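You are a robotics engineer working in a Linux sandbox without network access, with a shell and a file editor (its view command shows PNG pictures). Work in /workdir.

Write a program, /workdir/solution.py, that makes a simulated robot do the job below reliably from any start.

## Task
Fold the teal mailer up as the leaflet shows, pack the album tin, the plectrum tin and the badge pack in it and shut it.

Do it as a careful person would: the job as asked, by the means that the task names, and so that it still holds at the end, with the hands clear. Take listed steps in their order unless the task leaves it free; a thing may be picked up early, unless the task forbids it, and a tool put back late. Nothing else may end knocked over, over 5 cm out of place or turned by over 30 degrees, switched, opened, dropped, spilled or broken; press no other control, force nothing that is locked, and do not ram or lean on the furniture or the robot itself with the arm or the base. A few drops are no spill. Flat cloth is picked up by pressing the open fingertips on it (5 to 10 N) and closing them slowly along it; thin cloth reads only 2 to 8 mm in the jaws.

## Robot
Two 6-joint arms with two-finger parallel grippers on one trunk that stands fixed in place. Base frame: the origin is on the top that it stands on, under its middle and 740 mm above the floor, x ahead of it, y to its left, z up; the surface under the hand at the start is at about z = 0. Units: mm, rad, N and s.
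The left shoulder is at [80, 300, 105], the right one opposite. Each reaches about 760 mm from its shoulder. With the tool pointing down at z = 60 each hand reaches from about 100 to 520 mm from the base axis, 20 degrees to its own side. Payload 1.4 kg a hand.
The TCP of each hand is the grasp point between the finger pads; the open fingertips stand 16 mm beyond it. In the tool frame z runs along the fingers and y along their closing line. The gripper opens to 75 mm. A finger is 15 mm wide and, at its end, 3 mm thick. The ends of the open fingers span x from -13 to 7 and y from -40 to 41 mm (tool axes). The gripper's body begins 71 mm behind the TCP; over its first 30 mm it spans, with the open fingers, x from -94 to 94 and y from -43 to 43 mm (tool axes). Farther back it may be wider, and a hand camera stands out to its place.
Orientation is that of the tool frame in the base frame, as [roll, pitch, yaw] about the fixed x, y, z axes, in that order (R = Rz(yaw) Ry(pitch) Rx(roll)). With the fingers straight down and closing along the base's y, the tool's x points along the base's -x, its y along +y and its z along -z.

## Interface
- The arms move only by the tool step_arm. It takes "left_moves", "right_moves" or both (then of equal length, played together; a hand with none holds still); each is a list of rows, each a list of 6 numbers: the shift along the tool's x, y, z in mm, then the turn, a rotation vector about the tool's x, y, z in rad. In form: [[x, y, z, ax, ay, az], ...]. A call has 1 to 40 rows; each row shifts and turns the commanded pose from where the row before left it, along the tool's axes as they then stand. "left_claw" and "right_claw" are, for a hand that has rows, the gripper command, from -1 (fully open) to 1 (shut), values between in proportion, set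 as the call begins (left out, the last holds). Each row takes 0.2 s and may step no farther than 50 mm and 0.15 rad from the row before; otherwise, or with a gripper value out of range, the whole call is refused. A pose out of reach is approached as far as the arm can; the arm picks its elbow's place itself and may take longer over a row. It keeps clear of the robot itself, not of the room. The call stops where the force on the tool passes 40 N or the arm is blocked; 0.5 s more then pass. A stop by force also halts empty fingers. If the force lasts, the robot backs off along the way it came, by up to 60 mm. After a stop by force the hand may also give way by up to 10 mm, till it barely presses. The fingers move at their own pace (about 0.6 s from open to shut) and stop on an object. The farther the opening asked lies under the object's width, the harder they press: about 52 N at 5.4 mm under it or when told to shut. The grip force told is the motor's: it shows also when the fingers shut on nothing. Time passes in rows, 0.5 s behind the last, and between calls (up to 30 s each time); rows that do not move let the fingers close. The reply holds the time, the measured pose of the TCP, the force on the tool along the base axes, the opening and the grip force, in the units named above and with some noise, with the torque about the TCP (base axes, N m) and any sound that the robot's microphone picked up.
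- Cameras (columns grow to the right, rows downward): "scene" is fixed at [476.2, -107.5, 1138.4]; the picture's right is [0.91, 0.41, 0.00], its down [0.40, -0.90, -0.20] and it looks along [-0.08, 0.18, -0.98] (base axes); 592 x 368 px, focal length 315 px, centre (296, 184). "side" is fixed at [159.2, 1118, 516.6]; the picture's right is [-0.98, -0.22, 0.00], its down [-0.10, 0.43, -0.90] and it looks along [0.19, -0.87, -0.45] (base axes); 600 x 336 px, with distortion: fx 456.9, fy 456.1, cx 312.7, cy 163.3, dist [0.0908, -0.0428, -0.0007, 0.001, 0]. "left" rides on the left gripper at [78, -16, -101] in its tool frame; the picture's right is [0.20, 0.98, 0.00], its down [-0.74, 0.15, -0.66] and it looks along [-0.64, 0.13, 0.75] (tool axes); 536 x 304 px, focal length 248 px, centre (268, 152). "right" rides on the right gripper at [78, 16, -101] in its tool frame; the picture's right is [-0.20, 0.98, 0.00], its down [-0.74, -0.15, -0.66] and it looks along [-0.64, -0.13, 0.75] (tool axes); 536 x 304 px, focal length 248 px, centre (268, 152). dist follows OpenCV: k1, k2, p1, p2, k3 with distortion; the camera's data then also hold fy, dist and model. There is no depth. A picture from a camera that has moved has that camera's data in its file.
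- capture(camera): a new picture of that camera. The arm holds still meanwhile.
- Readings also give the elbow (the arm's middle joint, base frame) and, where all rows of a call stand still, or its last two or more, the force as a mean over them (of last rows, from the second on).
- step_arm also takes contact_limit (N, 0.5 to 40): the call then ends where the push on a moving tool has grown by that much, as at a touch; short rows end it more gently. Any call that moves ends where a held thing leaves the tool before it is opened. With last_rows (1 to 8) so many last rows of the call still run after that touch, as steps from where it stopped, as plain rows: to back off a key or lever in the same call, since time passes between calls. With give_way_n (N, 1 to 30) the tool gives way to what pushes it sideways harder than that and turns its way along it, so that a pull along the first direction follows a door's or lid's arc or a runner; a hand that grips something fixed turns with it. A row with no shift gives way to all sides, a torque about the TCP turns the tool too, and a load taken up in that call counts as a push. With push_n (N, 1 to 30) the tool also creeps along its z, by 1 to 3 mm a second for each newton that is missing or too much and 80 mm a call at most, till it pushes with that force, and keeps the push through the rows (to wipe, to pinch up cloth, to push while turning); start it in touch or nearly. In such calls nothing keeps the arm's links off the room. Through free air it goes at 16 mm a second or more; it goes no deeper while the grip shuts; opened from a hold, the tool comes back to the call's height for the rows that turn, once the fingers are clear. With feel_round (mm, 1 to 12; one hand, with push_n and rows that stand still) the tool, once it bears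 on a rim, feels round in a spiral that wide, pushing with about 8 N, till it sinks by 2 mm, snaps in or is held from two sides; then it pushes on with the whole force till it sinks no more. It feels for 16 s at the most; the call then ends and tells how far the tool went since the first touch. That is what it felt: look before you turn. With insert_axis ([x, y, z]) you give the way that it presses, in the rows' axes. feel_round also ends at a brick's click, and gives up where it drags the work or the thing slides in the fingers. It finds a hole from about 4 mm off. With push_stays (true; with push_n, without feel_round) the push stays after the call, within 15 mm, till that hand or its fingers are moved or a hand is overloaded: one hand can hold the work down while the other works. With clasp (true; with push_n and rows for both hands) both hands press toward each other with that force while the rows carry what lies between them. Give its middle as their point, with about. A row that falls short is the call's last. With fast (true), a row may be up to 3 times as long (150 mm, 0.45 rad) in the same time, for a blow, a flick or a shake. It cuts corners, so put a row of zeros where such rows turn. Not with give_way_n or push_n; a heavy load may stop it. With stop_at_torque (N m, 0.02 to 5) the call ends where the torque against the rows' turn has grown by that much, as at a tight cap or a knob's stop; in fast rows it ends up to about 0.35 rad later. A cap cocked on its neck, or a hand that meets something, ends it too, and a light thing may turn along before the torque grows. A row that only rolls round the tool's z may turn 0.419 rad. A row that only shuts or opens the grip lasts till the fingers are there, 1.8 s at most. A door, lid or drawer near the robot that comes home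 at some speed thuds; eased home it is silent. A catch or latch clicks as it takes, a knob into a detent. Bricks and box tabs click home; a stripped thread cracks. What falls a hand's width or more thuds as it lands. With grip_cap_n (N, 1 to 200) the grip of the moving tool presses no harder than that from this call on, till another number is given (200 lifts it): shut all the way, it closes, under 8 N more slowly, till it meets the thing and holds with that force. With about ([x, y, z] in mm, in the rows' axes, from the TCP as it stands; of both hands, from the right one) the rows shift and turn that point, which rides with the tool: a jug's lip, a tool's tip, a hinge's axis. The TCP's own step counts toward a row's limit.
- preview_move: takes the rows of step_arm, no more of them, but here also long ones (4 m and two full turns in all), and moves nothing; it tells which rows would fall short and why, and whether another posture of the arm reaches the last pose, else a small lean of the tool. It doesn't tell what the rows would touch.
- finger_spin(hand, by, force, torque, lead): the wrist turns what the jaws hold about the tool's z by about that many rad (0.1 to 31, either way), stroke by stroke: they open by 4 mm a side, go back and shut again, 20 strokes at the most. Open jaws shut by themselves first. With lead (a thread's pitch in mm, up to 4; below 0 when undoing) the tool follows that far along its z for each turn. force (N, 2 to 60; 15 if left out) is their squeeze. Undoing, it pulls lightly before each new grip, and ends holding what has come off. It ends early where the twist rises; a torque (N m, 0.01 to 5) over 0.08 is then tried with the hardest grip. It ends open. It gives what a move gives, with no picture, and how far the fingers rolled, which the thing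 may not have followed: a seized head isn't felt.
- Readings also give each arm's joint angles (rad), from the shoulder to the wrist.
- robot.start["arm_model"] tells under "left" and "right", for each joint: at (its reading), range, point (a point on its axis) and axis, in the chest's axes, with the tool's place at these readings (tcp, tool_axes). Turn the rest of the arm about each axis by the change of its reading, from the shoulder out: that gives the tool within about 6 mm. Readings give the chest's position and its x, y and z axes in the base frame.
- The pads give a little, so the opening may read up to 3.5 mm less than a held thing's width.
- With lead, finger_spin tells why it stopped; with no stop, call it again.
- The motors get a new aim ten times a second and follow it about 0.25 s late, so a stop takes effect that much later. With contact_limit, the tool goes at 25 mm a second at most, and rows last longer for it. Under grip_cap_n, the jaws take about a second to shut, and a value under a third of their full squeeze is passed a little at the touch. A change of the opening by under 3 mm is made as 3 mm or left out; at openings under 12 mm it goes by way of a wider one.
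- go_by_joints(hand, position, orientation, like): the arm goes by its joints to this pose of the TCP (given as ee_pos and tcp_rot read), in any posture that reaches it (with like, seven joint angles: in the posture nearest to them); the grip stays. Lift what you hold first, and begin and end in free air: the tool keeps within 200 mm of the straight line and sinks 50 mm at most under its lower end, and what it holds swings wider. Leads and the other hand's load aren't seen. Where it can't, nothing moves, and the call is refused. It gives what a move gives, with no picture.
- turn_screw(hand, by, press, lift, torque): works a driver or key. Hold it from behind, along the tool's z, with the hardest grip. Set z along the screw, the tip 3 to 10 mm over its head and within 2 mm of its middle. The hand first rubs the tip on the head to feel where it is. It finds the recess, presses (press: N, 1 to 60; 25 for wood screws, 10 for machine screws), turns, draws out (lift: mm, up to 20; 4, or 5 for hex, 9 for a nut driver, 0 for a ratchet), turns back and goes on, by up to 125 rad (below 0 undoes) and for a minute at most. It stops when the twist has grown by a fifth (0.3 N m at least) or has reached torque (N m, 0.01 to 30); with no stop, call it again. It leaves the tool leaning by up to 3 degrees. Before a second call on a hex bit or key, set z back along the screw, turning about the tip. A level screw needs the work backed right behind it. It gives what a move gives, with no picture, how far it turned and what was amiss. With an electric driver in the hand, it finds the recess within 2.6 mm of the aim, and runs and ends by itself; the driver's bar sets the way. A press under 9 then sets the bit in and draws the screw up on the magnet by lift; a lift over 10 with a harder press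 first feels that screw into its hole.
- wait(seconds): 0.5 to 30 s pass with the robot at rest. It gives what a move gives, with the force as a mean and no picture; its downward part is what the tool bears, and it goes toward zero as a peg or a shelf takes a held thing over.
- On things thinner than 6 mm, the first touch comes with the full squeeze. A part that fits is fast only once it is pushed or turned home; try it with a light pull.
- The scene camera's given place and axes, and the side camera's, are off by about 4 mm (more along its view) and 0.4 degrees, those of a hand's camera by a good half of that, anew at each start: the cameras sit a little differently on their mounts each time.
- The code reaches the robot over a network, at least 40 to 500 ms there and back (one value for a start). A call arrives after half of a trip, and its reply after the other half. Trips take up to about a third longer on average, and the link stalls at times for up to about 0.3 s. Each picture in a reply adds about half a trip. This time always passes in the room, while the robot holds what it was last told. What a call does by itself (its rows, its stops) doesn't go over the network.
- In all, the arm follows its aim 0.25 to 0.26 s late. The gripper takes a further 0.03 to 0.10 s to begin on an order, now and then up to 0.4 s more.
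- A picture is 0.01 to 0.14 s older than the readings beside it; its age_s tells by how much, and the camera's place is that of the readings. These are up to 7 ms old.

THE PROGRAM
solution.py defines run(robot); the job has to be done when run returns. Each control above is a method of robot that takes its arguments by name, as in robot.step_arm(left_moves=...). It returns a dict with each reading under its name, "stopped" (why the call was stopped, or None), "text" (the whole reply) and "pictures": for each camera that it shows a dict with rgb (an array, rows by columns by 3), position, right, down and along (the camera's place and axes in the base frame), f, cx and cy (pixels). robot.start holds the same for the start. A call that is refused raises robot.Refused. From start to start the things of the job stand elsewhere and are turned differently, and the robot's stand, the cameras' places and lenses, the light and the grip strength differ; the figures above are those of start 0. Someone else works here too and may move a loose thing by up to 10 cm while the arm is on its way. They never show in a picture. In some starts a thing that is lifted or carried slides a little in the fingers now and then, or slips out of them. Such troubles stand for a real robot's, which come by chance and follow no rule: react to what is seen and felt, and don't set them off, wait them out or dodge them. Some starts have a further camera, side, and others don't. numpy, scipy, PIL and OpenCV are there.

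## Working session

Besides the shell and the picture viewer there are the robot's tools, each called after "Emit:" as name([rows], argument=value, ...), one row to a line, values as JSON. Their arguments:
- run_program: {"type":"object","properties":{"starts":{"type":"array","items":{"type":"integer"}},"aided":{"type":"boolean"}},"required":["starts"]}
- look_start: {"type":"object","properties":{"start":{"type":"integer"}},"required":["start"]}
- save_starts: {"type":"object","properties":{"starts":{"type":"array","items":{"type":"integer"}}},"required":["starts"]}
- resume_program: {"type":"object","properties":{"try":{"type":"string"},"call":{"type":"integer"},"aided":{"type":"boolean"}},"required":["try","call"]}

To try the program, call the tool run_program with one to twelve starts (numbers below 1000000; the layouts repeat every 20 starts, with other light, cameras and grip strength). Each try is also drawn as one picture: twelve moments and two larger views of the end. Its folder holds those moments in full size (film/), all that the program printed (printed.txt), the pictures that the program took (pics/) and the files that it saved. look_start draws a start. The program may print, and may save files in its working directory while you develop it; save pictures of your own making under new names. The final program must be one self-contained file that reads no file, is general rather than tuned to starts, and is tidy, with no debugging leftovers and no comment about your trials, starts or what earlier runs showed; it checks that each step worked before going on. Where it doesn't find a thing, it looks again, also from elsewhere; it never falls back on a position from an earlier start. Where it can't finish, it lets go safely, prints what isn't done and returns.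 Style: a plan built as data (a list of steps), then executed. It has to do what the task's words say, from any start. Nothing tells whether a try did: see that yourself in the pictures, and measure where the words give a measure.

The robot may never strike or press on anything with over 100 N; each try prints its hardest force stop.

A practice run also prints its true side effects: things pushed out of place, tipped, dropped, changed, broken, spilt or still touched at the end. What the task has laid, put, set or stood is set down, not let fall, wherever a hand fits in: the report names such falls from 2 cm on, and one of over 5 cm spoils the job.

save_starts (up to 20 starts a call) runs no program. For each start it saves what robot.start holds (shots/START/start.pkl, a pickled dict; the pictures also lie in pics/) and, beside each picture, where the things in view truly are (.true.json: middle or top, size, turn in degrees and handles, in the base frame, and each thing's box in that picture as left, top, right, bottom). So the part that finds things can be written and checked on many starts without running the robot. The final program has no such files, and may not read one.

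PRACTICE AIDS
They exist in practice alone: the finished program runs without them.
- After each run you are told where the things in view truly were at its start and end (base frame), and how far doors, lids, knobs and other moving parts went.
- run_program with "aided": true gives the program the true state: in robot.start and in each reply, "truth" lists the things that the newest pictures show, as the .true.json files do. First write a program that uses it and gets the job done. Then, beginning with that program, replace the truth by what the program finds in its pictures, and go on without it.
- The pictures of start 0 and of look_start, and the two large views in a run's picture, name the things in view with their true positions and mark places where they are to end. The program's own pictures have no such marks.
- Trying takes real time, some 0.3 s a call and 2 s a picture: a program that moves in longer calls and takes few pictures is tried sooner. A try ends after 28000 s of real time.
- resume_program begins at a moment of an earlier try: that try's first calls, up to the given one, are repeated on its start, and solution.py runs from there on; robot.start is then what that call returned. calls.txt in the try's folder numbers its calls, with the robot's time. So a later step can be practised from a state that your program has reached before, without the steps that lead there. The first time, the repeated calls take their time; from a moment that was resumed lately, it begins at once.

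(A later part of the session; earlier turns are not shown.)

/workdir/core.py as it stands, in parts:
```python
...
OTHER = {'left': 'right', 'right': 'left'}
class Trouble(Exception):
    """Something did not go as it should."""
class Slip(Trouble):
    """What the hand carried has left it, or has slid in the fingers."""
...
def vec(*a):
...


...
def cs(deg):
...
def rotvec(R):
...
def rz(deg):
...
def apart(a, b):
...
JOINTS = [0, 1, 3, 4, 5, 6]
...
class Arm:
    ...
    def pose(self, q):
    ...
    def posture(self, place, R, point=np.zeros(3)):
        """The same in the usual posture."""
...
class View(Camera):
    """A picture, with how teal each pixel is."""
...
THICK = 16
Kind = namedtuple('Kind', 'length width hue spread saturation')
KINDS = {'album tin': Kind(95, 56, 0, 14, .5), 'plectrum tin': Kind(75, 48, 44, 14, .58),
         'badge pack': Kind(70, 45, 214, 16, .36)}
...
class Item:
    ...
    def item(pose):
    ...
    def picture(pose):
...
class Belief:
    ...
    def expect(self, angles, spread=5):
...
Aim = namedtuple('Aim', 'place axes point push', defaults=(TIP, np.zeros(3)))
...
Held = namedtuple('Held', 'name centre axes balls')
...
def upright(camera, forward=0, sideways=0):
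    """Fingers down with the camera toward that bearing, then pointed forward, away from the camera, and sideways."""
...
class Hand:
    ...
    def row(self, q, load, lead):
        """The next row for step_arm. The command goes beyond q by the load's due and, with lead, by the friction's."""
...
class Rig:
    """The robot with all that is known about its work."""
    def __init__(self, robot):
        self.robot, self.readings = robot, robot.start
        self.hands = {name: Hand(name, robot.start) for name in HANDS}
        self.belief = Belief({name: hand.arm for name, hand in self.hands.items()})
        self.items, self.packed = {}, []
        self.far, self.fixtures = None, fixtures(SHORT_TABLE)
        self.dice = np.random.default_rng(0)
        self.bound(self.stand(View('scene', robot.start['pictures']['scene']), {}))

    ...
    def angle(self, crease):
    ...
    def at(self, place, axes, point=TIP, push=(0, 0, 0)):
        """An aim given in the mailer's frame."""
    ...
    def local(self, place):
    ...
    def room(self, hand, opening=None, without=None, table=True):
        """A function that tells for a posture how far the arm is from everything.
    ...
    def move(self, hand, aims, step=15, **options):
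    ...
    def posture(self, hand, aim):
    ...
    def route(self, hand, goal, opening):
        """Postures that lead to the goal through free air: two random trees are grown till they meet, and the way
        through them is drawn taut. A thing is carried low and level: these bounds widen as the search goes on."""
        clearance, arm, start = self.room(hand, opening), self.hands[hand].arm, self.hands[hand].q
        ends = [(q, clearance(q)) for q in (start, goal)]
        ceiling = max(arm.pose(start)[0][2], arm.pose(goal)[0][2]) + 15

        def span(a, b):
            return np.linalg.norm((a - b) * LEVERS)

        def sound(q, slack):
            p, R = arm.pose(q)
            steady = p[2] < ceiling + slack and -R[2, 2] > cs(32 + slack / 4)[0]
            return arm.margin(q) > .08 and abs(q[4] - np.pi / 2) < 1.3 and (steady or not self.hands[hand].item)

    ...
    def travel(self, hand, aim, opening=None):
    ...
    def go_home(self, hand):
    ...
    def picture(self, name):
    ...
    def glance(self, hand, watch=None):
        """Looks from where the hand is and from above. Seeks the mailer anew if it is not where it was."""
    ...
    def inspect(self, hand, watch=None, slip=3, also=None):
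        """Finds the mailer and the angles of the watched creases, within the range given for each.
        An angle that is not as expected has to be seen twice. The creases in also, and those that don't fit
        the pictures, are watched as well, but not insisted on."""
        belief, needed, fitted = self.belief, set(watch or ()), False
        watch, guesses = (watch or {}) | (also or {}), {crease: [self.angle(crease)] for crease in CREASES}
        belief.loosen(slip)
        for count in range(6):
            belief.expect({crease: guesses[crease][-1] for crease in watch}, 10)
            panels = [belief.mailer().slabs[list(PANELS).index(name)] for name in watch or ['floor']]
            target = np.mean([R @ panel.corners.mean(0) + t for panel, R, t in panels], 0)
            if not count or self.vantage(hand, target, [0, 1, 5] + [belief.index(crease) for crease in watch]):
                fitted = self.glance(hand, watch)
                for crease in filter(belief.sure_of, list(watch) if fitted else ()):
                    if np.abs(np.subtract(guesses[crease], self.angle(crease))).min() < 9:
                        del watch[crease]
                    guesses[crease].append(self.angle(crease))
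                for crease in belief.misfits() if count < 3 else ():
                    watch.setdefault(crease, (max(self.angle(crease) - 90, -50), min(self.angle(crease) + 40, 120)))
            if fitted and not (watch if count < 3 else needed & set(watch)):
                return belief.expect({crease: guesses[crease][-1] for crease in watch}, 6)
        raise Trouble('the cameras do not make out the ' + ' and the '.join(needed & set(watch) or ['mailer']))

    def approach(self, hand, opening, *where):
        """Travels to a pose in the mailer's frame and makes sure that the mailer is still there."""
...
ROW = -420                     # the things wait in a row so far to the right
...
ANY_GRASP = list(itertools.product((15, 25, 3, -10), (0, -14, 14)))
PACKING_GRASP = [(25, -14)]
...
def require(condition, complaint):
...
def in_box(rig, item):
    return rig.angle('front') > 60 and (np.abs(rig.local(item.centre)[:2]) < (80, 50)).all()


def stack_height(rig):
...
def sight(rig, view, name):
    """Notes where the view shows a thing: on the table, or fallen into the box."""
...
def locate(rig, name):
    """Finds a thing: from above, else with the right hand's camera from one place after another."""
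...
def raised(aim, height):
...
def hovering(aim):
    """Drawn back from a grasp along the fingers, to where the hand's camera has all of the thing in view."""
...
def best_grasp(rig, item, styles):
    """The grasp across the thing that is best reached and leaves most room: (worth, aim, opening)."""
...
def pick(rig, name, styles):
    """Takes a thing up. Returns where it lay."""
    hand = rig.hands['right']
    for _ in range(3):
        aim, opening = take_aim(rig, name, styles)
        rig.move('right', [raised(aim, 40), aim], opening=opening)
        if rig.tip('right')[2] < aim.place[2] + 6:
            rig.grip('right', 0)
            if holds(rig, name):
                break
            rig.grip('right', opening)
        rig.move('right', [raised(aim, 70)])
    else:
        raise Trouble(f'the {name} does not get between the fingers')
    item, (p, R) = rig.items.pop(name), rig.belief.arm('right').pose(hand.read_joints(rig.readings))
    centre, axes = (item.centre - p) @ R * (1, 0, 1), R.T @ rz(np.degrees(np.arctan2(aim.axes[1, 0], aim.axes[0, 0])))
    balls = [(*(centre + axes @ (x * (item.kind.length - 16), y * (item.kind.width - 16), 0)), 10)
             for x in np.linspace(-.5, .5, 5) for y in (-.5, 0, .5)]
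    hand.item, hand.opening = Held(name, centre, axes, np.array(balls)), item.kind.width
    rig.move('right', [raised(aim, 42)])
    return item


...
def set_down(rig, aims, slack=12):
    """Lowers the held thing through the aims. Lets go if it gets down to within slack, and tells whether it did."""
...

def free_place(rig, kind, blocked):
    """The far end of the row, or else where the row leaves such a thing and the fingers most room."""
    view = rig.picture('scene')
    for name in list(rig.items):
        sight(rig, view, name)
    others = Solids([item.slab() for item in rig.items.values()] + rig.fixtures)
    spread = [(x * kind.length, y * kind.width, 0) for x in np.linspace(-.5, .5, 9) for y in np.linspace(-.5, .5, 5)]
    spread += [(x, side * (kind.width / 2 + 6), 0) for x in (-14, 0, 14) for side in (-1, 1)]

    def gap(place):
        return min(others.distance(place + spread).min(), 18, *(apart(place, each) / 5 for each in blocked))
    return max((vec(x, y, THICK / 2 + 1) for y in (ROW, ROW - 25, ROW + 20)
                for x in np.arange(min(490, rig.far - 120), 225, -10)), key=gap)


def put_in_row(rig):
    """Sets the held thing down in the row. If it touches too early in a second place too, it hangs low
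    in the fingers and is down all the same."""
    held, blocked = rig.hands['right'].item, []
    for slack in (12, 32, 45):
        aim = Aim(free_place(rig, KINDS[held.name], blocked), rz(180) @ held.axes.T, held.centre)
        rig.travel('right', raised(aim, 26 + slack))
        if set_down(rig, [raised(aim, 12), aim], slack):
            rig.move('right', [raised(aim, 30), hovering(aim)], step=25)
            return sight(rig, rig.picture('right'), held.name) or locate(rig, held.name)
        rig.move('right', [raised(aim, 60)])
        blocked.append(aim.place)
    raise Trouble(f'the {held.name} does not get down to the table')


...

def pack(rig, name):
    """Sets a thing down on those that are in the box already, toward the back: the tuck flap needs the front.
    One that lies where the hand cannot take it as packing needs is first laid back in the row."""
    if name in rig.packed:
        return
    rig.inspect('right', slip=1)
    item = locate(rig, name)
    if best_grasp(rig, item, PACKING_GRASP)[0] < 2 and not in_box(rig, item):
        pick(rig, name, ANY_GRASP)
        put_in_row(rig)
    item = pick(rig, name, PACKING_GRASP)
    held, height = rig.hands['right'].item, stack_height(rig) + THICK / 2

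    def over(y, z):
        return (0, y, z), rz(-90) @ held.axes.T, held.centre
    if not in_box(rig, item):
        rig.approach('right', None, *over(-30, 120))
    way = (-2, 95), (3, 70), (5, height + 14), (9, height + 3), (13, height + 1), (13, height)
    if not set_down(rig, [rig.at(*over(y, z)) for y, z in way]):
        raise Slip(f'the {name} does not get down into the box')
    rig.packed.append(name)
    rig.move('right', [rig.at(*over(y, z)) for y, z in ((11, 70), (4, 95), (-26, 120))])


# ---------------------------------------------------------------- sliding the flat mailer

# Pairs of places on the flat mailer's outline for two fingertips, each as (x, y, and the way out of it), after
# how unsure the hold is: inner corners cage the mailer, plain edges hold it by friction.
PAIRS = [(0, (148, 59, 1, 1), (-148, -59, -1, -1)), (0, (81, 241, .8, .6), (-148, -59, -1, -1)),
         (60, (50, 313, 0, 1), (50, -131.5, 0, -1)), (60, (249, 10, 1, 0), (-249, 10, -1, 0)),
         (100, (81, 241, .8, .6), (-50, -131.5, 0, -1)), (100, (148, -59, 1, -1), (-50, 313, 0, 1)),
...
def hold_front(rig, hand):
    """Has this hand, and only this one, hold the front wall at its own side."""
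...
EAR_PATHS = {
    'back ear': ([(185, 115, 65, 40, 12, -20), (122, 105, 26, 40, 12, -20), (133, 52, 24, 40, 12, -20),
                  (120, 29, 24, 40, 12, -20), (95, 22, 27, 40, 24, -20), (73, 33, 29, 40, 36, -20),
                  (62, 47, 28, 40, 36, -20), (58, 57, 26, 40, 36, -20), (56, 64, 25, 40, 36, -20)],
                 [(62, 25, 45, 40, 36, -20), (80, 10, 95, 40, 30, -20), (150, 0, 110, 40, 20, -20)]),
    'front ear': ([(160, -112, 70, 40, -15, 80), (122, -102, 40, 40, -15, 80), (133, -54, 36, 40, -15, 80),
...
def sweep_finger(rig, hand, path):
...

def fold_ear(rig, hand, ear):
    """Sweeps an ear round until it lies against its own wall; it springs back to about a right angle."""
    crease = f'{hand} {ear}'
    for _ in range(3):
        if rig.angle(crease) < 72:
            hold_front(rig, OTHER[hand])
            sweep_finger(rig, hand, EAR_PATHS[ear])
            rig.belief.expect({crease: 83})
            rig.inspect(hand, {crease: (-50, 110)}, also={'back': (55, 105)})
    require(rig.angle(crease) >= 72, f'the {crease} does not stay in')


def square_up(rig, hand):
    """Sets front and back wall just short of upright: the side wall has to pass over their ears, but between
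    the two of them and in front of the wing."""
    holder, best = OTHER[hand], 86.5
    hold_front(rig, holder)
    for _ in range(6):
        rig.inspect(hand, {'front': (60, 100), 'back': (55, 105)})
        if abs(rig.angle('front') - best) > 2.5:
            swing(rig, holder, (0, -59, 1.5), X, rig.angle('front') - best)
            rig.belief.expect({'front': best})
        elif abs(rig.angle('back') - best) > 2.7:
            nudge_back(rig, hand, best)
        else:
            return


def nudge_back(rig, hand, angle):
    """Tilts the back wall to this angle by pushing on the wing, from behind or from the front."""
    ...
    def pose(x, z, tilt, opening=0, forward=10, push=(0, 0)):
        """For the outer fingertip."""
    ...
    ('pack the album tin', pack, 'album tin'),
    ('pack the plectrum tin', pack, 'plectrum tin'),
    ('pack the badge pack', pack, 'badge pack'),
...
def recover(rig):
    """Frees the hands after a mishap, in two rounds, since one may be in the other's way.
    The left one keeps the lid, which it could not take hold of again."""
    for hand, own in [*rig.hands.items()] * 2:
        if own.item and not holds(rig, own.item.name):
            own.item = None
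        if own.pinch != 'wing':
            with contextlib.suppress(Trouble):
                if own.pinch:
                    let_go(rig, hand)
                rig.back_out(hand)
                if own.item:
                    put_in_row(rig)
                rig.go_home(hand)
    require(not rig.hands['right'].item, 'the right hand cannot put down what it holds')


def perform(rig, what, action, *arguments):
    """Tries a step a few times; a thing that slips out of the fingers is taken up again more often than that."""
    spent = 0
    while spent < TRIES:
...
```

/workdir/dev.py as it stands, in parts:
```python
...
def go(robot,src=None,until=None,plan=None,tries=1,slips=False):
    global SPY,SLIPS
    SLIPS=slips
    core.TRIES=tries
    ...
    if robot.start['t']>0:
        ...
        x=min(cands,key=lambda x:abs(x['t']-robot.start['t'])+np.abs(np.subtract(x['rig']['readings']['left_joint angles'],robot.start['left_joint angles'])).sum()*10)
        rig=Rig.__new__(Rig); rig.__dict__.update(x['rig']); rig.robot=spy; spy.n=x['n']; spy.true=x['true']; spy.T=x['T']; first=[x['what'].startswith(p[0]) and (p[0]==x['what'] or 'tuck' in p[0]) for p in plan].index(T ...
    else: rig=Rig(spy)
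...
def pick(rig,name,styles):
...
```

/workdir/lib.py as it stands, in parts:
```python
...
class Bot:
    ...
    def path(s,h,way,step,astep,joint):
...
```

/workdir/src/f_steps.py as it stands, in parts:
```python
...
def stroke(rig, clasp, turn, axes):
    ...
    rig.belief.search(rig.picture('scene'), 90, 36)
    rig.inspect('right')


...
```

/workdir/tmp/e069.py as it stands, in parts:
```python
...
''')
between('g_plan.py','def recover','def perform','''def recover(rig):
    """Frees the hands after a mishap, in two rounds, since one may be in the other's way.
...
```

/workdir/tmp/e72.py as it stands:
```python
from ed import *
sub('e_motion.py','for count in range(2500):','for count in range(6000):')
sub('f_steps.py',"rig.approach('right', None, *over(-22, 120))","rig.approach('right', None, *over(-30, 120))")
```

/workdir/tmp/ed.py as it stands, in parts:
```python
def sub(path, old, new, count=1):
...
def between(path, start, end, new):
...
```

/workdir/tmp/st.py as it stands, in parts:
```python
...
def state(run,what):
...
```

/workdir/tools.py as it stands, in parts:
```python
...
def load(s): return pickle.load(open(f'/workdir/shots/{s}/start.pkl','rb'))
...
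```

```bash
cd /workdir; ls runs | sed 's/_.*//' | sort -u | tail -30 | tr '\n' ' '; echo; grep -l 'held thing\|slipped' runs/*/log.txt runs/*/printed.txt 2>/dev/null | grep -v '^runs/071' | while read f; do echo "== $f"; grep -h -B2 'held thing\|slipped' $f | grep -v 'LOOK\|emulated' | cut -c1-220 | head -6; done | head -120
```

```text
041 042 043 044 045 046 047 048 049 050 051 052 053 054 055 057 058 059 060 061 062 063 064 065 066 067 068 069 070 071 
== runs/057_start20/log.txt
474 tuck_in  r[25,-15,127] e[0,1,5] F[0,3,5] w64.9 T=87
475 tuck_in  r[25,-13,125] e[-0,-1,6] F[-0,3,6] w56.1 T=97 @333,-1,0,-85
476 tuck_in  r[25,-10,125] e[0,-3,8] F[1,0,2] w47.6 T=107 stopped in row 2 (right hand): the held thing left the tool; the commanded pose is now the measured one
== runs/057_start22/log.txt
494 tuck_in  l[-121,12,131] e[-1,-1,-1] F[3,-0,-3] lWg=103
495 travel  l[-131,-20,157] e[-1,-0,-3] F[-3,-1,-2] 
496 tuck_in  r[23,-22,88] e[-2,-4,-1] F[0,-0,-0] L=69 T=106 @337,-2,0,-86 stopped in row 9 (right hand): the held thing left the tool; the commanded pose is now the measured one
== runs/057_start27/log.txt
24 lay_aside>pick  r[-165,302,4] e[3,-3,0] F[0,0,2] w75.0 
25 lay_aside>pick>grip  r[-165,303,3] e[3,-2,-1] F[-1,0,1] w55.0 
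26 lay_aside>pick  r[-163,306,55] e[4,0,1] F[-1,1,-1]  stopped in row 4 (right hand): the held thing left the tool; the commanded pose is now the measured one
26 !! Trying to lay the things aside: stopped in row 4 (right hand): the held thing left the tool; the commanded pose is now the measured one.
--
36 lay_aside>pick>grip  r[-165,310,4] e[2,-0,0] F[0,1,2] w55.0 
== runs/057_start34/log.txt
486 tuck_in  l[-117,11,129] e[1,-0,-2] F[0,4,-1] lWg=103
487 travel  l[-129,-20,157] e[1,0,-3] F[-2,-2,-2] F=90
488 tuck_in  r[27,-21,89] e[2,-2,-0] F[1,0,2] L=68 T=105 @353,-5,0,-83 stopped in row 9 (right hand): the held thing left the tool; the commanded pose is now the measured one
== runs/060_start29/log.txt
395 pick>grip  r[394,-35,3] e[1,-2,-1] F[-0,1,3] w43.0 
396 pick  r[394,-33,44] e[1,-1,-2] F[-0,0,-4] 
397 approach>travel  r[-120,-31,244] e[-120,-2,128] F[1,-0,0]  heard: thud stopped in row 28 (right hand): the held thing left the tool; the commanded pose is now the measured one
397 !! Trying to pack the badge pack: stopped in row 28 (right hand): the held thing left the tool; the commanded pose is now the measured one.
== runs/063_start38/log.txt
462 fold_right_wing  r[77,28,134] e[4,6,-0] F[3,2,3] L=0 lWg=172 rWg=20 @299,-19,0,-107
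463 fold_right_wing  l[-56,30,119] e[2,3,2] F[-0,-0,0] r[73,9,116] e[-0,15,22] F[-1,-1,-1] L=24 rWg=6 @294,-27,0,-106 stopped in row 6 (left hand): the held thing left the tool; the commanded pose is now the measured one
--
502 bend_tuck>travel  r[26,-10,230] e[1,2,-2] F[0,-1,1] w75.1/0 
503 bend_tuck  r[24,-22,134] e[-1,9,12] F[5,-8,5] L=52 T=20 lWg=166 @357,-29,0,-93
504 bend_tuck  r[21,-25,137] e[-4,-1,15] F[1,-0,-0] w69.2/1 L=54 T=13 stopped in row 3 (right hand): the held thing left the tool; the commanded pose is now the measured one
== runs/063_start39/log.txt
479   MISFIT right d[17,-2,15.5] L:48/37(10,32/152?) T:20/19(8,22/80?) lWg:160/172 rWg:90/-2(2,2/15?) ~F ~B ~L ~T ~lWg
480 inspect>vantage  r[145,58,128] e[68,157,-124] F[-1,-1,0]  stopped in row 1 (left hand): the held thing left the tool; the commanded pose is now the measured one
--
496 bend_tuck  r[32,-16,125] e[7,-11,4] F[1,-1,8] w47.5/1 T=67 @333,-23,3,-107
497 bend_tuck  r[30,-13,126] e[5,-11,5] F[1,-1,9] w39.5/1 T=74 lWg=167 @336,-23,3,-107
498 tilt_lid  l[-77,20,89] e[-7,5,-6] F[-1,-1,0] r[24,-17,93] e[-1,-2,5] F[1,-1,1] L=75 T=68 lWg=170 rW=94 @348,-21,0,-100 stopped in row 6 (left hand): the held thing left the tool; the commanded pose is now the measure
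== runs/063_start40/log.txt
33 pick>grip  r[313,163,3] e[-1,-3,-1] F[1,1,2] w55.1/52 
34 pick  r[313,163,44] e[-1,-3,-2] F[-0,0,-2] 
35 put_in_row>travel  r[514,157,41] e[2,-1,-1] F[-2,-3,0]  stopped in row 7 (right hand): the held thing left the tool; the commanded pose is now the measured one
35 !! Trying to lay the things aside: stopped in row 7 (right hand): the held thing left the tool; the commanded pose is now the measured one.
--
440 ## tuck the flap in t=814 F=90 B=91 L=38 T=16 lFE=90 lBE=90 lWg=172 lO=90 lW=81 lI=99 rFE=90 rBE=90 rO=90 rW=85 rI=96 @300,-28,0,-104 11:49
== runs/063_start41/log.txt
433   MISFIT right d[14,-9,14.1] L:47/39(5,9/128?) T:18/18(5,5/53?) lWg:163/172 rWg:90/1(0,0/13?) rW:80/87 ~F ~B ~L ~T ~rWg
434 inspect>vantage  r[92,146,291] e[-31,204,141] F[-0,2,1]  @306,-18,0,-104 stopped in row 9 (left hand): the held thing left the tool; the commanded pose is now the measured one
--
450 bend_tuck  r[27,-18,128] e[2,-11,6] F[1,-0,9] w47.4/0 L=56 T=62 @330,-23,2,-101
451 bend_tuck  r[27,-14,128] e[2,-10,7] F[2,-1,9] w39.6/1 T=66 rWg=-8 @332,-22,2,-101
452 tilt_lid  l[-67,22,93] e[-6,6,-3] F[-0,0,1] r[23,-20,95] e[-2,-2,8] F[1,-0,2] L=72 lWg=171 rW=92 @343,-20,0,-96 stopped in row 6 (left hand): the held thing left the tool; the commanded pose is now the measured one
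== runs/063_start43/log.txt
418 bend_tuck  r[30,-18,127] e[5,-11,3] F[1,-0,8] w47.5/0 T=49
419 bend_tuck  r[29,-16,127] e[4,-12,4] F[2,-2,9] w38.7/1 L=61 @345,-23,4,-108
420 tilt_lid  l[-79,27,89] e[-15,13,-7] F[-1,0,1] r[23,-21,93] e[-2,-1,5] F[2,-1,2] L=76 T=56 lWg=171 rWg=-18 rW=94 @354,-20,0,-102 stopped in row 6 (left hand): the held thing left the tool; the commanded pose is now th
--
441 bend_tuck  r[29,-19,120] e[4,-7,2] F[0,1,7] w43.8/0 T=55 rWg=-10 @379,-20,9,-89
442 bend_tuck  r[28,-17,120] e[3,-9,3] F[0,0,8] w34.8/0  @382,-18,10,-89
== runs/063_start46/log.txt
452 bend_tuck>travel  r[25,16,196] e[4,2,-3] F[-2,-1,-1] 
453 bend_tuck>travel  r[27,-10,230] e[2,2,-2] F[-1,-2,-1] w75.1/0 
454 bend_tuck  r[32,-32,176] e[7,-8,37] F[-0,-0,1] L=42 T=39 lWg=168 rWg=-4 @316,-18,1,-109 stopped in row 8 (left hand): the held thing left the tool; the commanded pose is now the measured one
--
459 bend_tuck  r[32,-20,127] e[7,-11,3] F[1,-1,9] w47.3/0 L=58 T=54 @339,-20,3,-106
460 bend_tuck  r[31,-18,127] e[6,-13,4] F[2,0,9] w39.4/0 T=56 lWg=170 rW=89 @341,-19,4,-106
== runs/063_start48/log.txt
442 fold_right_wing  r[78,26,140] e[5,6,6] F[4,3,3] L=0 lWg=172 rWg=21 @306,-34,0,-107
443 fold_right_wing  l[-56,19,116] e[2,-6,-1] F[-1,4,2] r[72,1,104] e[-1,10,11] F[3,4,3] L=34 rWg=3 rW=83 rI=96 @294,-49,0,-106
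444 fold_right_wing  l[-54,13,113] e[4,-8,-1] F[-1,0,-0] r[141,-24,117] e[-3,-4,-2] F[0,1,1] L=38 rWg=1 rW=86 @291,-54,0,-107 stopped in row 4 (left hand): the held thing left the tool; the commanded pose is now the meas
--
457 bend_tuck  r[27,-17,127] e[2,-9,4] F[1,1,8] w47.3/1 T=54 @330,-55,2,-103
458 bend_tuck  r[27,-15,127] e[2,-10,5] F[1,-1,8] w39.5/0 T=56 lWg=170 @332,-55,2,-102
== runs/063_start49/log.txt
390 fold_right_wing  r[75,27,136] e[1,5,2] F[3,-2,1] L=1 lWg=172 rWg=12 @311,-6,0,-109
391 fold_right_wing  l[-59,23,116] e[-1,-5,-1] F[0,-0,1] r[70,8,109] e[-4,14,15] F[1,-0,0] L=33 lI=98 rWg=2 rW=85 rI=94 @305,-22,0,-104 stopped in row 8 (left hand): the held thing left the tool; the commanded pose is no
392 fold_right_wing  l[-58,26,116] e[0,-2,-2] F[-2,-0,-0] r[72,6,106] e[-2,12,12] F[-0,3,5] 
393 fold_right_wing  l[-54,21,114] e[4,-3,0] F[-1,1,1] r[86,-1,102] e[-57,16,-16] F[-0,-0,0] L=36 @300,-27,0,-107 stopped in row 1 (left hand): the held thing left the tool; the commanded pose is now the measured one
--
406 ## tuck the flap in t=750 F=90 B=91 L=36 T=15 lFE=90 lBE=90 lWg=172 lO=90 lW=81 lI=98 rFE=90 rBE=90 rO=90 rW=85 rI=94 @302,-26,0,-106 11:48
== runs/063_start51/log.txt
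538 ## tuck the flap in t=1017 F=90 B=91 L=38 T=19 lFE=90 lBE=90 lWg=172 lO=90 lW=80 lI=99 rFE=90 rBE=90 rWg=2 rO=90 rW=86 rI=96 @291,-22,0,-104 11:56
539 bend_tuck>travel  r[26,-13,229] e[1,-1,-3] F[-1,0,2] w74.5/0 
540 bend_tuck  r[33,-36,167] e[8,-12,29] F[-0,1,1] L=43 T=44 lWg=169 rWg=-1 @297,-24,0,-107 stopped in row 9 (left hand): the held thing left the tool; the commanded pose is now the measured one
--
545 bend_tuck  r[31,-20,127] e[6,-13,3] F[1,-1,9] w47.2/0 T=62 rWg=-10 @312,-25,3,-104
546 bend_tuck  r[29,-16,128] e[4,-12,5] F[1,-2,10] w39.5/1 L=58 T=65 lWg=169 @316,-24,3,-103
== runs/064_start50/log.txt
417 bend_tuck  r[27,-15,129] e[2,1,5] F[0,2,6] w61.0/2 T=88
418 bend_tuck  r[27,-12,126] e[2,1,5] F[1,1,3] w53.3/4 T=102 @329,-23,0,-87
419 bend_tuck  r[27,-8,126] e[2,1,6] F[2,-0,2] w45.5/3 T=114 stopped in row 2 (right hand): the held thing left the tool; the commanded pose is now the measured one
== runs/064_start52/log.txt
416 bend_tuck  r[25,-14,125] e[0,-1,4] F[1,2,7] w53.1/2 T=100 @343,-18,0,-87
417 bend_tuck  r[25,-11,124] e[-0,-1,4] F[-0,2,6] w45.3/3 T=112
418 bend_tuck  r[25,-6,124] e[0,0,6] F[1,0,1] w39.9/1 T=121 stopped in row 2 (right hand): the held thing left the tool; the commanded pose is now the measured one
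== runs/064_start55/log.txt
452 bend_tuck  r[22,-14,126] e[-3,1,5] F[0,2,6] w54.2/2 T=99 @312,-32,0,-88
453 bend_tuck  r[23,-11,124] e[-2,0,5] F[-0,1,3] w45.6/3 T=113
454 bend_tuck  r[22,-8,123] e[-3,-0,5] F[1,-0,1] w39.4/2 T=123 @310,-33,0,-88 stopped in row 2 (right hand): the held thing left the tool; the commanded pose is now the measured one
== runs/064_start57/log.txt
503 bend_tuck  r[26,-17,129] e[1,0,5] F[0,3,5] w61.2/2 T=86
504 bend_tuck  r[26,-14,126] e[1,-0,4] F[0,-1,3] w53.9/3 T=98
505 bend_tuck  r[25,-10,125] e[0,-0,6] F[1,-0,1] w46.5/2 T=109 stopped in row 2 (right hand): the held thing left the tool; the commanded pose is now the measured one
== runs/066_start61/log.txt
447 bend_tuck  r[25,-14,129] e[-0,2,4] F[0,-1,3] w64.5/1 T=86
448 bend_tuck  r[24,-12,126] e[-1,1,4] F[1,-2,0] w54.1/4 T=101 @343,-15,0,-85
449 bend_tuck  r[25,-8,124] e[-0,2,4] F[1,-1,0] w45.8/4 T=114 stopped in row 2 (right hand): the held thing left the tool; the commanded pose is now the measured one
450 bend_tuck  r[25,-8,123] e[-0,1,3] F[2,-3,4] w45.3/3 
451 bend_tuck  r[25,-5,125] e[-0,1,6] F[1,0,0] w38.1/3 T=124 @341,-16,0,-85 stopped in row 2 (right hand): the held thing left the tool; the commanded pose is now the measured one
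== runs/066_start72/log.txt
477 bend_tuck  r[25,-15,126] e[-0,-1,6] F[2,1,8] w54.8/2 T=94 stops so far: 1, the hardest at 40 N
478 bend_tuck  r[24,-12,125] e[-1,-1,6] F[0,2,7] w45.9/3 T=108 @343,-26,0,-87 stops so far: 1, the hardest at 40 N
479 bend_tuck  r[24,-7,125] e[-1,0,7] F[1,0,-0] w37.3/3 T=122 stops so far: 1, the hardest at 40 N stopped in row 2 (right hand): the held thing left the tool; the commanded pose is now the measured one
== runs/066_start76/log.txt
409 bend_tuck  r[26,-13,125] e[1,0,4] F[2,3,6] w54.6/2 T=101
410 bend_tuck  r[26,-9,123] e[1,1,4] F[-0,3,7] w45.9/4 T=115 @330,-17,0,-85
411 bend_tuck  r[27,-5,122] e[2,2,4] F[2,-1,1] w37.4/4 T=128 stopped in row 2 (right hand): the held thing left the tool; the commanded pose is now the measured one
== runs/066_start77/log.txt
424 bend_tuck  r[25,-16,127] e[0,1,3] F[0,2,5] w61.6/1 T=92
425 bend_tuck  r[26,-13,125] e[1,0,3] F[1,1,4] w53.9/3 T=104 @313,-24,0,-87
```

```bash
cd /workdir; cat tmp/carry.py; cat tmp/st.py; cat tmp/ed.py; cp -r src tmp/src_071; nproc
```

```text
import os
os.environ['OMP_NUM_THREADS']=os.environ['OPENBLAS_NUM_THREADS']='1'
import sys,time; sys.path.insert(0,'/workdir/tmp')
from st import *
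import core
from multiprocessing import Pool
def stats(rig,path):
    arm=rig.belief.arm('right'); P=[arm.pose(q) for a,b in zip(path,path[1:]) for q in np.linspace(a,b,12)]
    L=np.array([rig.local(p) for p,R in P]); tilt=max(np.degrees(np.arccos(-R[2,2])) for p,R in P)
    rows=0
    for a,b in zip(path,path[1:]):
        poses=[arm.pose(q) for q in np.linspace(a,b,7)]
        rows+=int(6*max(max(apart(p,p1)/34,np.linalg.norm(rotvec(R.T@R1))/.13) for (p,R),(p1,R1) in zip(poses,poses[1:])))+2
    return rows,round(L[:,2].max()),round(L[:,0].min()),round(tilt),len(path)
def job(a):
    s,name=a; out=[]
    for seed in range(6):
        rig,true=state(f'069_start{s}','pack the '+name); rig.dice=np.random.default_rng(seed)
        hand=rig.hands['right']; item=rig.items[name]
        if name=='album tin':
            L=rig.hands['left']; L.q=rig.posture('left',Aim(vec(265,443,150),upright(215,10)))[0]; j=list(rig.readings['left_joint angles'])
            for i,k in enumerate(JOINTS): j[k]=L.q[i]
            rig.readings['left_joint angles']=j
        _,aim,op=best_grasp(rig,item,PACKING_GRASP)
        goal=rig.posture('right',hovering(aim))[0]
        t=time.time()
        try: a=(0,)
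        except Trouble as e: a=str(e)
        hand.q=goal; hand.q=rig.posture('right',aim)[0]; rig.items.pop(name); p,R=rig.belief.arm('right').pose(hand.q)
        centre,axes=(item.centre-p)@R*(1,0,1),R.T@rz(np.degrees(np.arctan2(aim.axes[1,0],aim.axes[0,0])))
        balls=[(*(centre+axes@(x*(item.kind.length-16),y*(item.kind.width-16),0)),10) for x in np.linspace(-.5,.5,5) for y in (-.5,0,.5)]
        hand.item,hand.opening=Held(name,centre,axes,np.array(balls)),item.kind.width
        hand.q=rig.posture('right',raised(aim,42))[0]
        goal=rig.posture('right',rig.at((0,-30,120),rz(-90)@axes.T,centre))[0]
        try: b=stats(rig,rig.route('right',goal,None))
        except Trouble as e: b=str(e)
        out.append((a,b,round(time.time()-t,1)))
    return s,name,out
if __name__=='__main__':
    with Pool(2) as p:
        for s,name,out in p.map(job,[(s,n) for s in (238,220,227,221,224,225,229,230,232,235,236,239) for n in KINDS]):
            print(s,name[:5],'carry',[o[1] for o in out],max(o[2] for o in out))
import sys,glob; sys.path.insert(0,'/workdir')
from dbg import *
def state(run,what):
    x=[x for x in pickle.load(open((glob.glob(f'/workdir/runs/{run}/states.pkl')+glob.glob(f'/workdir/runs/{run}_*/states.pkl'))[0],'rb')) if x['what'].startswith(what)][-1]
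    rig=Rig.__new__(Rig); rig.__dict__.update(x['rig']); return rig,x['true']
def sub(path, old, new, count=1):
    s=open('/workdir/src/'+path).read()
    assert s.count(old)>=1, (path, old[:60])
    assert count!=1 or s.count(old)==1, ('many', path, old[:60])
    open('/workdir/src/'+path,'w').write(s.replace(old,new))
def between(path, start, end, new):
    s=open('/workdir/src/'+path).read(); i=s.index(start); j=s.index(end,i) if end else len(s)
    open('/workdir/src/'+path,'w').write(s[:i]+new+s[j:])
2
```

```bash
cd /workdir/tmp; cat > e1.py <<'E'
from ed import *
sub('e_motion.py',"""        through them is drawn taut. A thing is carried low and level: these bounds widen as the search goes on.\"\"\"
""","""        through them is drawn taut. A thing is carried level and close to the straight way: these bounds widen
        as the search goes on.\"\"\"
""")
sub('e_motion.py',"""        ceiling = max(arm.pose(start)[0][2], arm.pose(goal)[0][2]) + 15
""","""        low, high = np.sort([arm.pose(start)[0], arm.pose(goal)[0]], 0) + [(0, -10, -40), (90, 10, 15)]
""")
sub('e_motion.py',"""            steady = p[2] < ceiling + slack and -R[2, 2] > cs(32 + slack / 4)[0]
""","""            steady = np.r_[low - p, p - high].max() < slack and -R[2, 2] > cs(32 + slack / 4)[0]
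""")
E
python e1.py; cd ..; cp core.py tmp/core_071.py
cat > tmp/carry2.py <<'E'
import os
os.environ['OMP_NUM_THREADS']=os.environ['OPENBLAS_NUM_THREADS']='1'
import sys,time; sys.path.insert(0,'/workdir/tmp')
from st import *
import core
from multiprocessing import Pool
VIA=eval(sys.argv[1]) if len(sys.argv)>1 else None
def stats(rig,path):
    arm=rig.belief.arm('right'); held=rig.hands['right'].item; P=[]
    for a,b in zip(path,path[1:]):
        poses=[arm.pose(q) for q in np.linspace(a,b,7)]
        n=int(6*max(max(apart(p,p1)/34,np.linalg.norm(rotvec(R.T@R1))/.13) for (p,R),(p1,R1) in zip(poses,poses[1:])))+2
        P+=[arm.pose(q) for q in np.linspace(a,b,n)]
    W=np.array([p+R@held.centre for p,R in P]); L=np.array([rig.local(w) for w in W])
    return len(P),(W[:,1]<-465).sum(),((L[:,1]<-55)&(L[:,0]<150)).sum(),(W[:,0]<215).sum(),(L[:,0]<150).sum(),(L[:,0]<-25).sum(),W[:,2].max()
def job(a):
    s,name=a; out=[]
    for seed in range(4):
        rig,true=state(f'069_start{s}','pack the '+name); rig.dice=np.random.default_rng(seed)
        hand=rig.hands['right']; item=rig.items[name]
        if name=='album tin':
            L=rig.hands['left']; L.q=rig.posture('left',Aim(vec(265,443,150),upright(215,10)))[0]; j=list(rig.readings['left_joint angles'])
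            for i,k in enumerate(JOINTS): j[k]=L.q[i]
            rig.readings['left_joint angles']=j
        _,aim,op=best_grasp(rig,item,PACKING_GRASP)
        goal=rig.posture('right',hovering(aim))[0]
        t=time.time()
        hand.q=goal; hand.q=rig.posture('right',aim)[0]; rig.items.pop(name); p,R=rig.belief.arm('right').pose(hand.q)
        centre,axes=(item.centre-p)@R*(1,0,1),R.T@rz(np.degrees(np.arctan2(aim.axes[1,0],aim.axes[0,0])))
        balls=[(*(centre+axes@(x*(item.kind.length-16),y*(item.kind.width-16),0)),10) for x in np.linspace(-.5,.5,5) for y in (-.5,0,.5)]
        hand.item,hand.opening=Held(name,centre,axes,np.array(balls)),item.kind.width
        hand.q=rig.posture('right',raised(aim,42))[0]; path=[]
        try:
            for via in (VIA or [])+[(0,-30,120)]:
                goal=rig.posture('right',rig.at(via,rz(-90)@axes.T,centre))[0]
                r=rig.route('right',goal,None); path+=r[1:] if path else r; hand.q=goal
            out.append((*stats(rig,path),len(path),time.time()-t))
        except Trouble as e: out.append((np.nan,)*9)
    return out
if __name__=='__main__':
    with Pool(2) as p:
        A=np.array(sum(p.map(job,[(s,n) for s in (238,220,227,221,224,225,229,230,232,235,236,239) for n in KINDS]),[]))
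    print('fail',np.isnan(A[:,0]).sum(),'of',len(A)); np.set_printoptions(suppress=True,precision=1,linewidth=150)
    print('rows edge front trunk nearbox past maxz nodes time'); print(np.nanmean(A,0)); print(np.nanmax(A,0))
E
time python tmp/carry2.py; python build.py; time python tmp/carry2.py; time python tmp/carry2.py "[(185,5,110)]"
```

```text
fail 0 of 144
rows edge front trunk nearbox past maxz nodes time
[ 27.9   0.6   6.4   3.   11.    0.1 135.3   4.1   1.1]
[ 55.   11.   34.   27.   36.    3.  179.3   7.    7.9]
fail 0 of 144
rows edge front trunk nearbox past maxz nodes time
[ 25.8   0.1   0.9   0.    9.1   0.  146.9   4.    1.6]
[ 45.    8.   11.    2.   21.    2.  239.1   6.    9.4]
fail 0 of 144
rows edge front trunk nearbox past maxz nodes time
[ 27.5   0.    0.1   0.   10.4   0.  132.2   5.2   0.3]
[ 55.    0.    5.    0.   43.    0.  166.6   7.    1.1]
real	1m26.186s
user	2m37.435s
sys	0m0.176s

real	1m58.531s
user	3m47.435s
sys	0m0.185s

real	0m31.744s
user	0m55.189s
sys	0m0.181s
```

```bash
cd /workdir; for v in "[(200,0,118)]" "[(170,-10,120)]" "[(215,15,110)]"; do echo $v; python tmp/carry2.py "$v"; done
```

```text
[(200,0,118)]
fail 0 of 144
rows edge front trunk nearbox past maxz nodes time
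[ 24.9   0.    0.2   0.    9.6   0.  131.9   4.7   0.3]
[ 46.    0.    4.    0.   24.    0.  168.9   6.    1.2]
[(170,-10,120)]
fail 0 of 144
rows edge front trunk nearbox past maxz nodes time
[ 26.    0.    0.1   0.    9.8   0.  128.4   5.2   0.2]
[ 60.    0.    3.    0.   24.    0.  171.6   8.    0.7]
[(215,15,110)]
fail 0 of 144
rows edge front trunk nearbox past maxz nodes time
[ 27.    0.    0.2   0.   10.1   0.  134.8   4.9   0.4]
[ 54.    0.    6.    0.   26.    0.  166.1   6.    0.9]
```

```bash
cd /workdir; cat > tmp/seen.py <<'E'
import os
os.environ['OMP_NUM_THREADS']=os.environ['OPENBLAS_NUM_THREADS']='1'
import sys; sys.path.insert(0,'/workdir/tmp')
from st import *
import core
for run in sorted(glob.glob('/workdir/runs/069*')+glob.glob('/workdir/runs/068*')+glob.glob('/workdir/runs/066*')):
    S=pickle.load(open(run+'/states.pkl','rb')); o=''
    for what,name,k in (('pack the plectrum','album tin',0),('pack the badge','plectrum tin',1)):
        x=[x for x in S if x['what'].startswith(what)]
        if not x: continue
        x=x[0]; f=f"{run}/looks/{x['n']+2}.pkl"
        if not os.path.exists(f): o+=' nolook'; continue
        d=pickle.load(open(f,'rb')); rig=Rig.__new__(Rig); rig.__dict__.update(x['rig']); rig.packed=rig.packed[:k]
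        for v in d['views']:
            view=View.__new__(View); view.__dict__.update(v)
            view.covered=np.zeros(view.rgb.shape[:2],bool)
            try: it=sight(rig,view,name)
            except Exception as e: it=None; o+=repr(e)[:60]
            o+=f" {name[:5]}/{view.name[0]}:"+('-' if not it else str(rig.local(it.centre).round().astype(int).tolist()))
    print(run[-12:],o)
E
sed -n '/^class View/,/def evidence/p' src/c_view.py | head -70; python tmp/seen.py
```

```text
class View(Camera):
    """A picture, with how teal each pixel is."""

    def __init__(self, name, picture):
        super().__init__(name, picture)
        self.rgb = np.ascontiguousarray(picture['rgb'])
        if picture.get('dist') is not None:
            (cx, cy), f = self.centre, self.f
            lens = np.array([[f, 0, cx], [0, picture.get('fy', f), cy], [0, 0, 1]])
            plain = np.array([[f, 0, cx], [0, f, cy], [0, 0, 1]])
            self.rgb = cv2.undistort(self.rgb, lens, np.array(picture['dist']), None, plain)
        red, green, blue = cv2.split(cv2.GaussianBlur(self.rgb.astype(np.float32), (0, 0), .6))
        self.excess = green - red - np.maximum(blue - 1.15 * green, 0) * 1.5
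        self.teal = self.excess / (green + red + 12)
        self.covered = None

    def evidence(self, mask):
/066_start61  album/r:[1, 42, 11] album/s:[-1, 5, 11] plect/r:[0, 18, 27] plect/s:[-5, 9, 27]
/066_start68 
/066_start69  album/r:[0, 39, 11] album/s:- plect/r:[5, 12, 27] plect/s:-
/066_start70  album/r:[2, 38, 11] album/s:- plect/r:[3, 14, 27] plect/s:-
/066_start72  album/r:[0, 37, 11] album/s:- plect/r:[2, 11, 27] plect/s:-
/066_start73  album/r:[4, 36, 11] album/s:- plect/r:[7, 12, 27] plect/s:-
/066_start74 
/066_start75  album/r:[-2, 42, 11] album/s:- plect/r:[2, 15, 27] plect/s:-
/066_start76  album/r:[1, 39, 11] album/s:- plect/r:[2, 15, 27] plect/s:-
/066_start77  album/r:[2, 37, 11] album/s:- plect/r:[4, 13, 27] plect/s:-
/066_start78  album/r:[1, 37, 11] album/s:- plect/r:[3, 11, 27] plect/s:-
/066_start79  album/r:[-2, 43, 11] album/s:- plect/r:[1, 13, 27] plect/s:-
068_start200 
068_start202  album/r:[1, 36, 11] album/s:- plect/r:[1, 14, 27] plect/s:-
068_start203  album/r:[4, 39, 11] album/s:- plect/r:[3, 12, 27] plect/s:-
068_start206  album/r:[1, 41, 11] album/s:- plect/r:[2, 13, 27] plect/s:-
068_start207  album/r:[-1, 38, 11] album/s:-
068_start208  album/r:[2, 42, 11] album/s:- plect/r:[3, 15, 27] plect/s:-
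068_start211  album/r:[0, 40, 11] album/s:- plect/r:[1, 13, 27] plect/s:-
068_start213  album/r:[3, 44, 11] album/s:- plect/r:[4, 15, 27] plect/s:-
068_start214  album/r:[0, 38, 11] album/s:- plect/r:[-1, 16, 27] plect/s:-
068_start217  album/r:[1, 42, 11] album/s:- plect/r:[1, 19, 27] plect/s:-
068_start218 
068_start228  album/r:[2, 40, 11] album/s:- plect/r:[1, 16, 27] plect/s:-
069_start220  album/r:[0, 39, 11] album/s:- plect/r:[2, 16, 27] plect/s:-
069_start221  album/r:[1, 39, 11] album/s:- plect/r:[4, 11, 27] plect/s:-
069_start224  album/r:[4, 40, 11] album/s:- plect/r:[2, 15, 27] plect/s:-
069_start225  album/r:[6, 35, 11] album/s:- plect/r:[5, 11, 27] plect/s:-
069_start227  album/r:[2, 41, 11] album/s:- plect/r:[2, 14, 27] plect/s:-
069_start229  album/r:[4, 44, 11] album/s:- plect/r:[6, 15, 27] plect/s:-
069_start230  album/r:[1, 39, 11] album/s:- plect/r:[2, 13, 27] plect/s:-
069_start232  album/r:[1, 38, 11] album/s:- plect/r:[-1, 14, 27] plect/s:-
069_start235  album/r:[0, 40, 11] album/s:- plect/r:[2, 12, 27] plect/s:-
069_start236  album/r:[2, 42, 11] album/s:- plect/r:[2, 19, 27] plect/s:-
069_start238  album/r:[2, 37, 11] album/s:- plect/r:[4, 11, 27] plect/s:-
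069_start239  album/r:[1, 36, 11] album/s:- plect/r:[3, 12, 27] plect/s:-
```

```bash
cd /workdir/tmp; cat > e2.py <<'E'
from ed import *
F='f_steps.py'
sub(F,"(np.abs(rig.local(item.centre)[:2]) < (80, 50)).all()","(np.abs(rig.local(item.centre)[:2]) < (90, 62)).all()")
sub(F,"""def free_place(rig, kind, blocked):
    \"\"\"The far end of the row, or else where the row leaves such a thing and the fingers most room.\"\"\"
""","""def row_places(rig, kind, blocked):
    \"\"\"Places in the row from its far end on, those first that leave such a thing and the fingers most room.\"\"\"
""")
sub(F,"""    return max((vec(x, y, THICK / 2 + 1) for y in (ROW, ROW - 25, ROW + 20)
                for x in np.arange(min(490, rig.far - 120), 225, -10)), key=gap)
""","""    return sorted((vec(x, y, THICK / 2 + 1) for y in (ROW, ROW - 25, ROW + 20)
                   for x in np.arange(min(490, rig.far - 120), 225, -10)), key=gap, reverse=True)
""")
sub(F,"""        aim = Aim(free_place(rig, KINDS[held.name], blocked), rz(180) @ held.axes.T, held.centre)
""","""        aims = [Aim(place, rz(180) @ held.axes.T, held.centre) for place in row_places(rig, KINDS[held.name], blocked)]
        aim = next((aim for aim in aims if rig.posture('right', aim)[1] < 10), aims[0])
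""")
between(F,"def pack(rig, name):","# ---------------------------------------------------------------- sliding",'''def pack(rig, name):
    """Sets a thing down on those that are in the box already, toward the back: the tuck flap needs the front.
    One that lies where the hand cannot take it as packing needs is first laid back in the row."""
    rig.go_home('left')
    rig.inspect('right', slip=1)
    item = locate(rig, name)
    if best_grasp(rig, item, PACKING_GRASP)[0] < 9 and not in_box(rig, item):
        pick(rig, name, ANY_GRASP)
        put_in_row(rig)
    item = pick(rig, name, PACKING_GRASP)
    held, height = rig.hands['right'].item, stack_height(rig) + THICK / 2

    def over(y, z, x=0):
        return (x, y, z), rz(-90) @ held.axes.T, held.centre
    if in_box(rig, item):
        rig.move('right', [rig.at(*over(y, z)) for y, z in ((4, 95), (-26, 120))])
    else:
        rig.travel('right', rig.at(*over(0, 118, 200)))
    rig.approach('right', None, *over(-30, 120))
    way = (-2, 95), (3, 70), (5, height + 14), (9, height + 3), (13, height + 1), (13, height)
    if not set_down(rig, [rig.at(*over(y, z)) for y, z in way]):
        raise Slip(f'the {name} does not get down into the box')
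    rig.move('right', [rig.at(*over(y, z)) for y, z in ((11, 70), (4, 95), (-26, 120))])
    item = sight(rig, rig.picture('right'), name) or sight(rig, rig.picture('scene'), name)
    require(not item or in_box(rig, item), f'the {name} lies outside the box')
    rig.items.pop(name, None)
    rig.packed.append(name)


''')
sub(F,"""        rig.move('right', [raised(aim, 70)])
    else:
""","""        rig.move('right', [raised(aim, 70)])
        rig.glance('right')
    else:
""")
between(F,"def fold_ear(rig, hand, ear):","def square_up",'''def fold_ear(rig, hand, ear):
    """Sweeps an ear round until it lies against its own wall; it springs back to about a right angle.
    A loose back wall is first tilted back, so that the lid's weight keeps it from following its ear."""
    crease = f'{hand} {ear}'
    for enough in (78, 78, 72):
        if rig.angle(crease) < enough:
            hold_front(rig, OTHER[hand])
            if ear == 'back ear' and rig.angle('back') > 80 and not rig.belief.fast:
                nudge_back(rig, hand, 70)
            sweep_finger(rig, hand, EAR_PATHS[ear])
            rig.belief.expect({crease: 83})
            rig.inspect(hand, {crease: (-50, 110)}, also={'back': (55, 105)})
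    require(rig.angle(crease) >= 72, f'the {crease} does not stay in')


''')
sub('e_motion.py',"""        raise Trouble('the cameras do not make out the ' + ' and the '.join(needed & set(watch) or ['mailer']))
""","""        self.unseen = hand, {crease: watch[crease] for crease in needed & set(watch)}
        raise Trouble('the cameras do not make out the ' + ' and the '.join(self.unseen[1] or ['mailer']))
""")
sub('e_motion.py',"""        self.items, self.packed = {}, []
""","""        self.items, self.packed = {}, []
        self.unseen = None                # the hand and the creases of an inspection that failed
""")
sub('g_plan.py',"""    require(not rig.hands['right'].item, 'the right hand cannot put down what it holds')
""","""    require(not rig.hands['right'].item, 'the right hand cannot put down what it holds')
    if rig.unseen:
        with contextlib.suppress(Trouble):
            rig.inspect(*rig.unseen)
        rig.unseen = None
""")
sub('g_plan.py',"""    The left one keeps the lid, which it could not take hold of again.\"\"\"""","""    The left one keeps the lid, which it could not take hold of again. Then looks again for what was not seen.\"\"\"""")
E
python e2.py; cd ..; python build.py; awk 'length>120' core.py; sed -i "s/\[H.__dict__.setdefault('clicks',0) for H in rig.hands.values()\]/rig.__dict__.setdefault('unseen',None)/" dev.py; grep -c "setdefault('unseen'" dev.py; cat solution.py; cat > solution.py <<'E'
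import sys; sys.path.insert(0,'/workdir')
import dev
def run(robot): dev.go(robot,src='071_',tries=3,until='pack the album tin')
E
cat tmp/stub.py; grep '## fold in the left back' runs/071*/log.txt | cut -c1-140
```

```text
1
import sys; sys.path.insert(0,'/workdir')
import dev
def run(robot): dev.go(robot,src='063_',tries=3,slips=True)
import sys; sys.path.insert(0,'/workdir')
import dev
def run(robot): dev.go(robot,src='063_',tries=3)
runs/071_start240/log.txt:255 ## fold in the left back ear t=474 F=76 B=86 T=21 lFE=-21 lBE=-16 rFE=-21 rBE=-16 @324,-21,1,-90 17:19
runs/071_start241/log.txt:276 ## fold in the left back ear t=524 F=75 B=93 T=22 lFE=-18 lBE=-35 rFE=-18 rBE=-35 @322,-16,0,-89 17:22
runs/071_start242/log.txt:252 ## fold in the left back ear t=445 F=76 B=86 T=17 lFE=-18 lBE=-19 rFE=-18 rBE=-19 @314,-23,0,-90 17:19
runs/071_start243/log.txt:248 ## fold in the left back ear t=491 F=77 B=86 T=21 lFE=-26 lBE=-20 rFE=-26 rBE=-20 @316,-24,2,-90 17:20
runs/071_start244/log.txt:288 ## fold in the left back ear t=525 F=78 B=84 T=23 lFE=-13 lBE=-14 rFE=-13 rBE=-14 @322,-24,0,-90 17:21
runs/071_start245/log.txt:240 ## fold in the left back ear t=415 F=74 B=86 T=21 lFE=-15 lBE=-19 rFE=-15 rBE=-19 @312,-20,0,-89 17:18
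runs/071_start246/log.txt:236 ## fold in the left back ear t=526 F=76 B=88 T=20 lFE=-21 lBE=-24 rFE=-21 rBE=-24 @321,-21,0,-90 17:21
runs/071_start247/log.txt:265 ## fold in the left back ear t=493 F=75 B=88 T=21 lFE=-19 lBE=-24 rFE=-19 rBE=-24 @317,-14,0,-89 17:21
runs/071_start248/log.txt:242 ## fold in the left back ear t=502 F=81 B=86 T=21 lFE=-27 lBE=-16 rFE=-24 rBE=-16 @320,-47,0,-90 17:21
runs/071_start249/log.txt:235 ## fold in the left back ear t=423 F=79 B=78 T=20 lFE=-24 lBE=-17 rFE=-23 rBE=-17 @317,-21,0,-90 17:18
runs/071_start253/log.txt:245 ## fold in the left back ear t=470 F=77 B=85 T=22 lFE=-27 lBE=-16 rFE=-27 rBE=-16 @319,-23,1,-91 17:19
runs/071_start257/log.txt:237 ## fold in the left back ear t=428 F=76 B=87 T=20 lFE=-20 lBE=-23 rFE=-19 rBE=-23 @314,-19,0,-89 17:19
```

```bash
cd /workdir/tmp; python - <<'E'
from ed import *
sub('f_steps.py',"""        rig.glance('right')
    else:""","""        rig.inspect('right')
    else:""")
E
cd ..; python build.py; sed -n '274,278p' runs/071_start241/calls.txt; grep -h '^276 ##' runs/071_start241/log.txt | cut -c1-60; sed -i "s/until='pack the album tin'/until='roll the left wall'/" solution.py
```

```text
274 524.5 s step_arm
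275 524.7 s capture
276 525.0 s capture
277 530.1 s step_arm
278 530.4 s capture
276 ## fold in the left back ear t=524 F=75 B=93 T=22 lFE=-1
```

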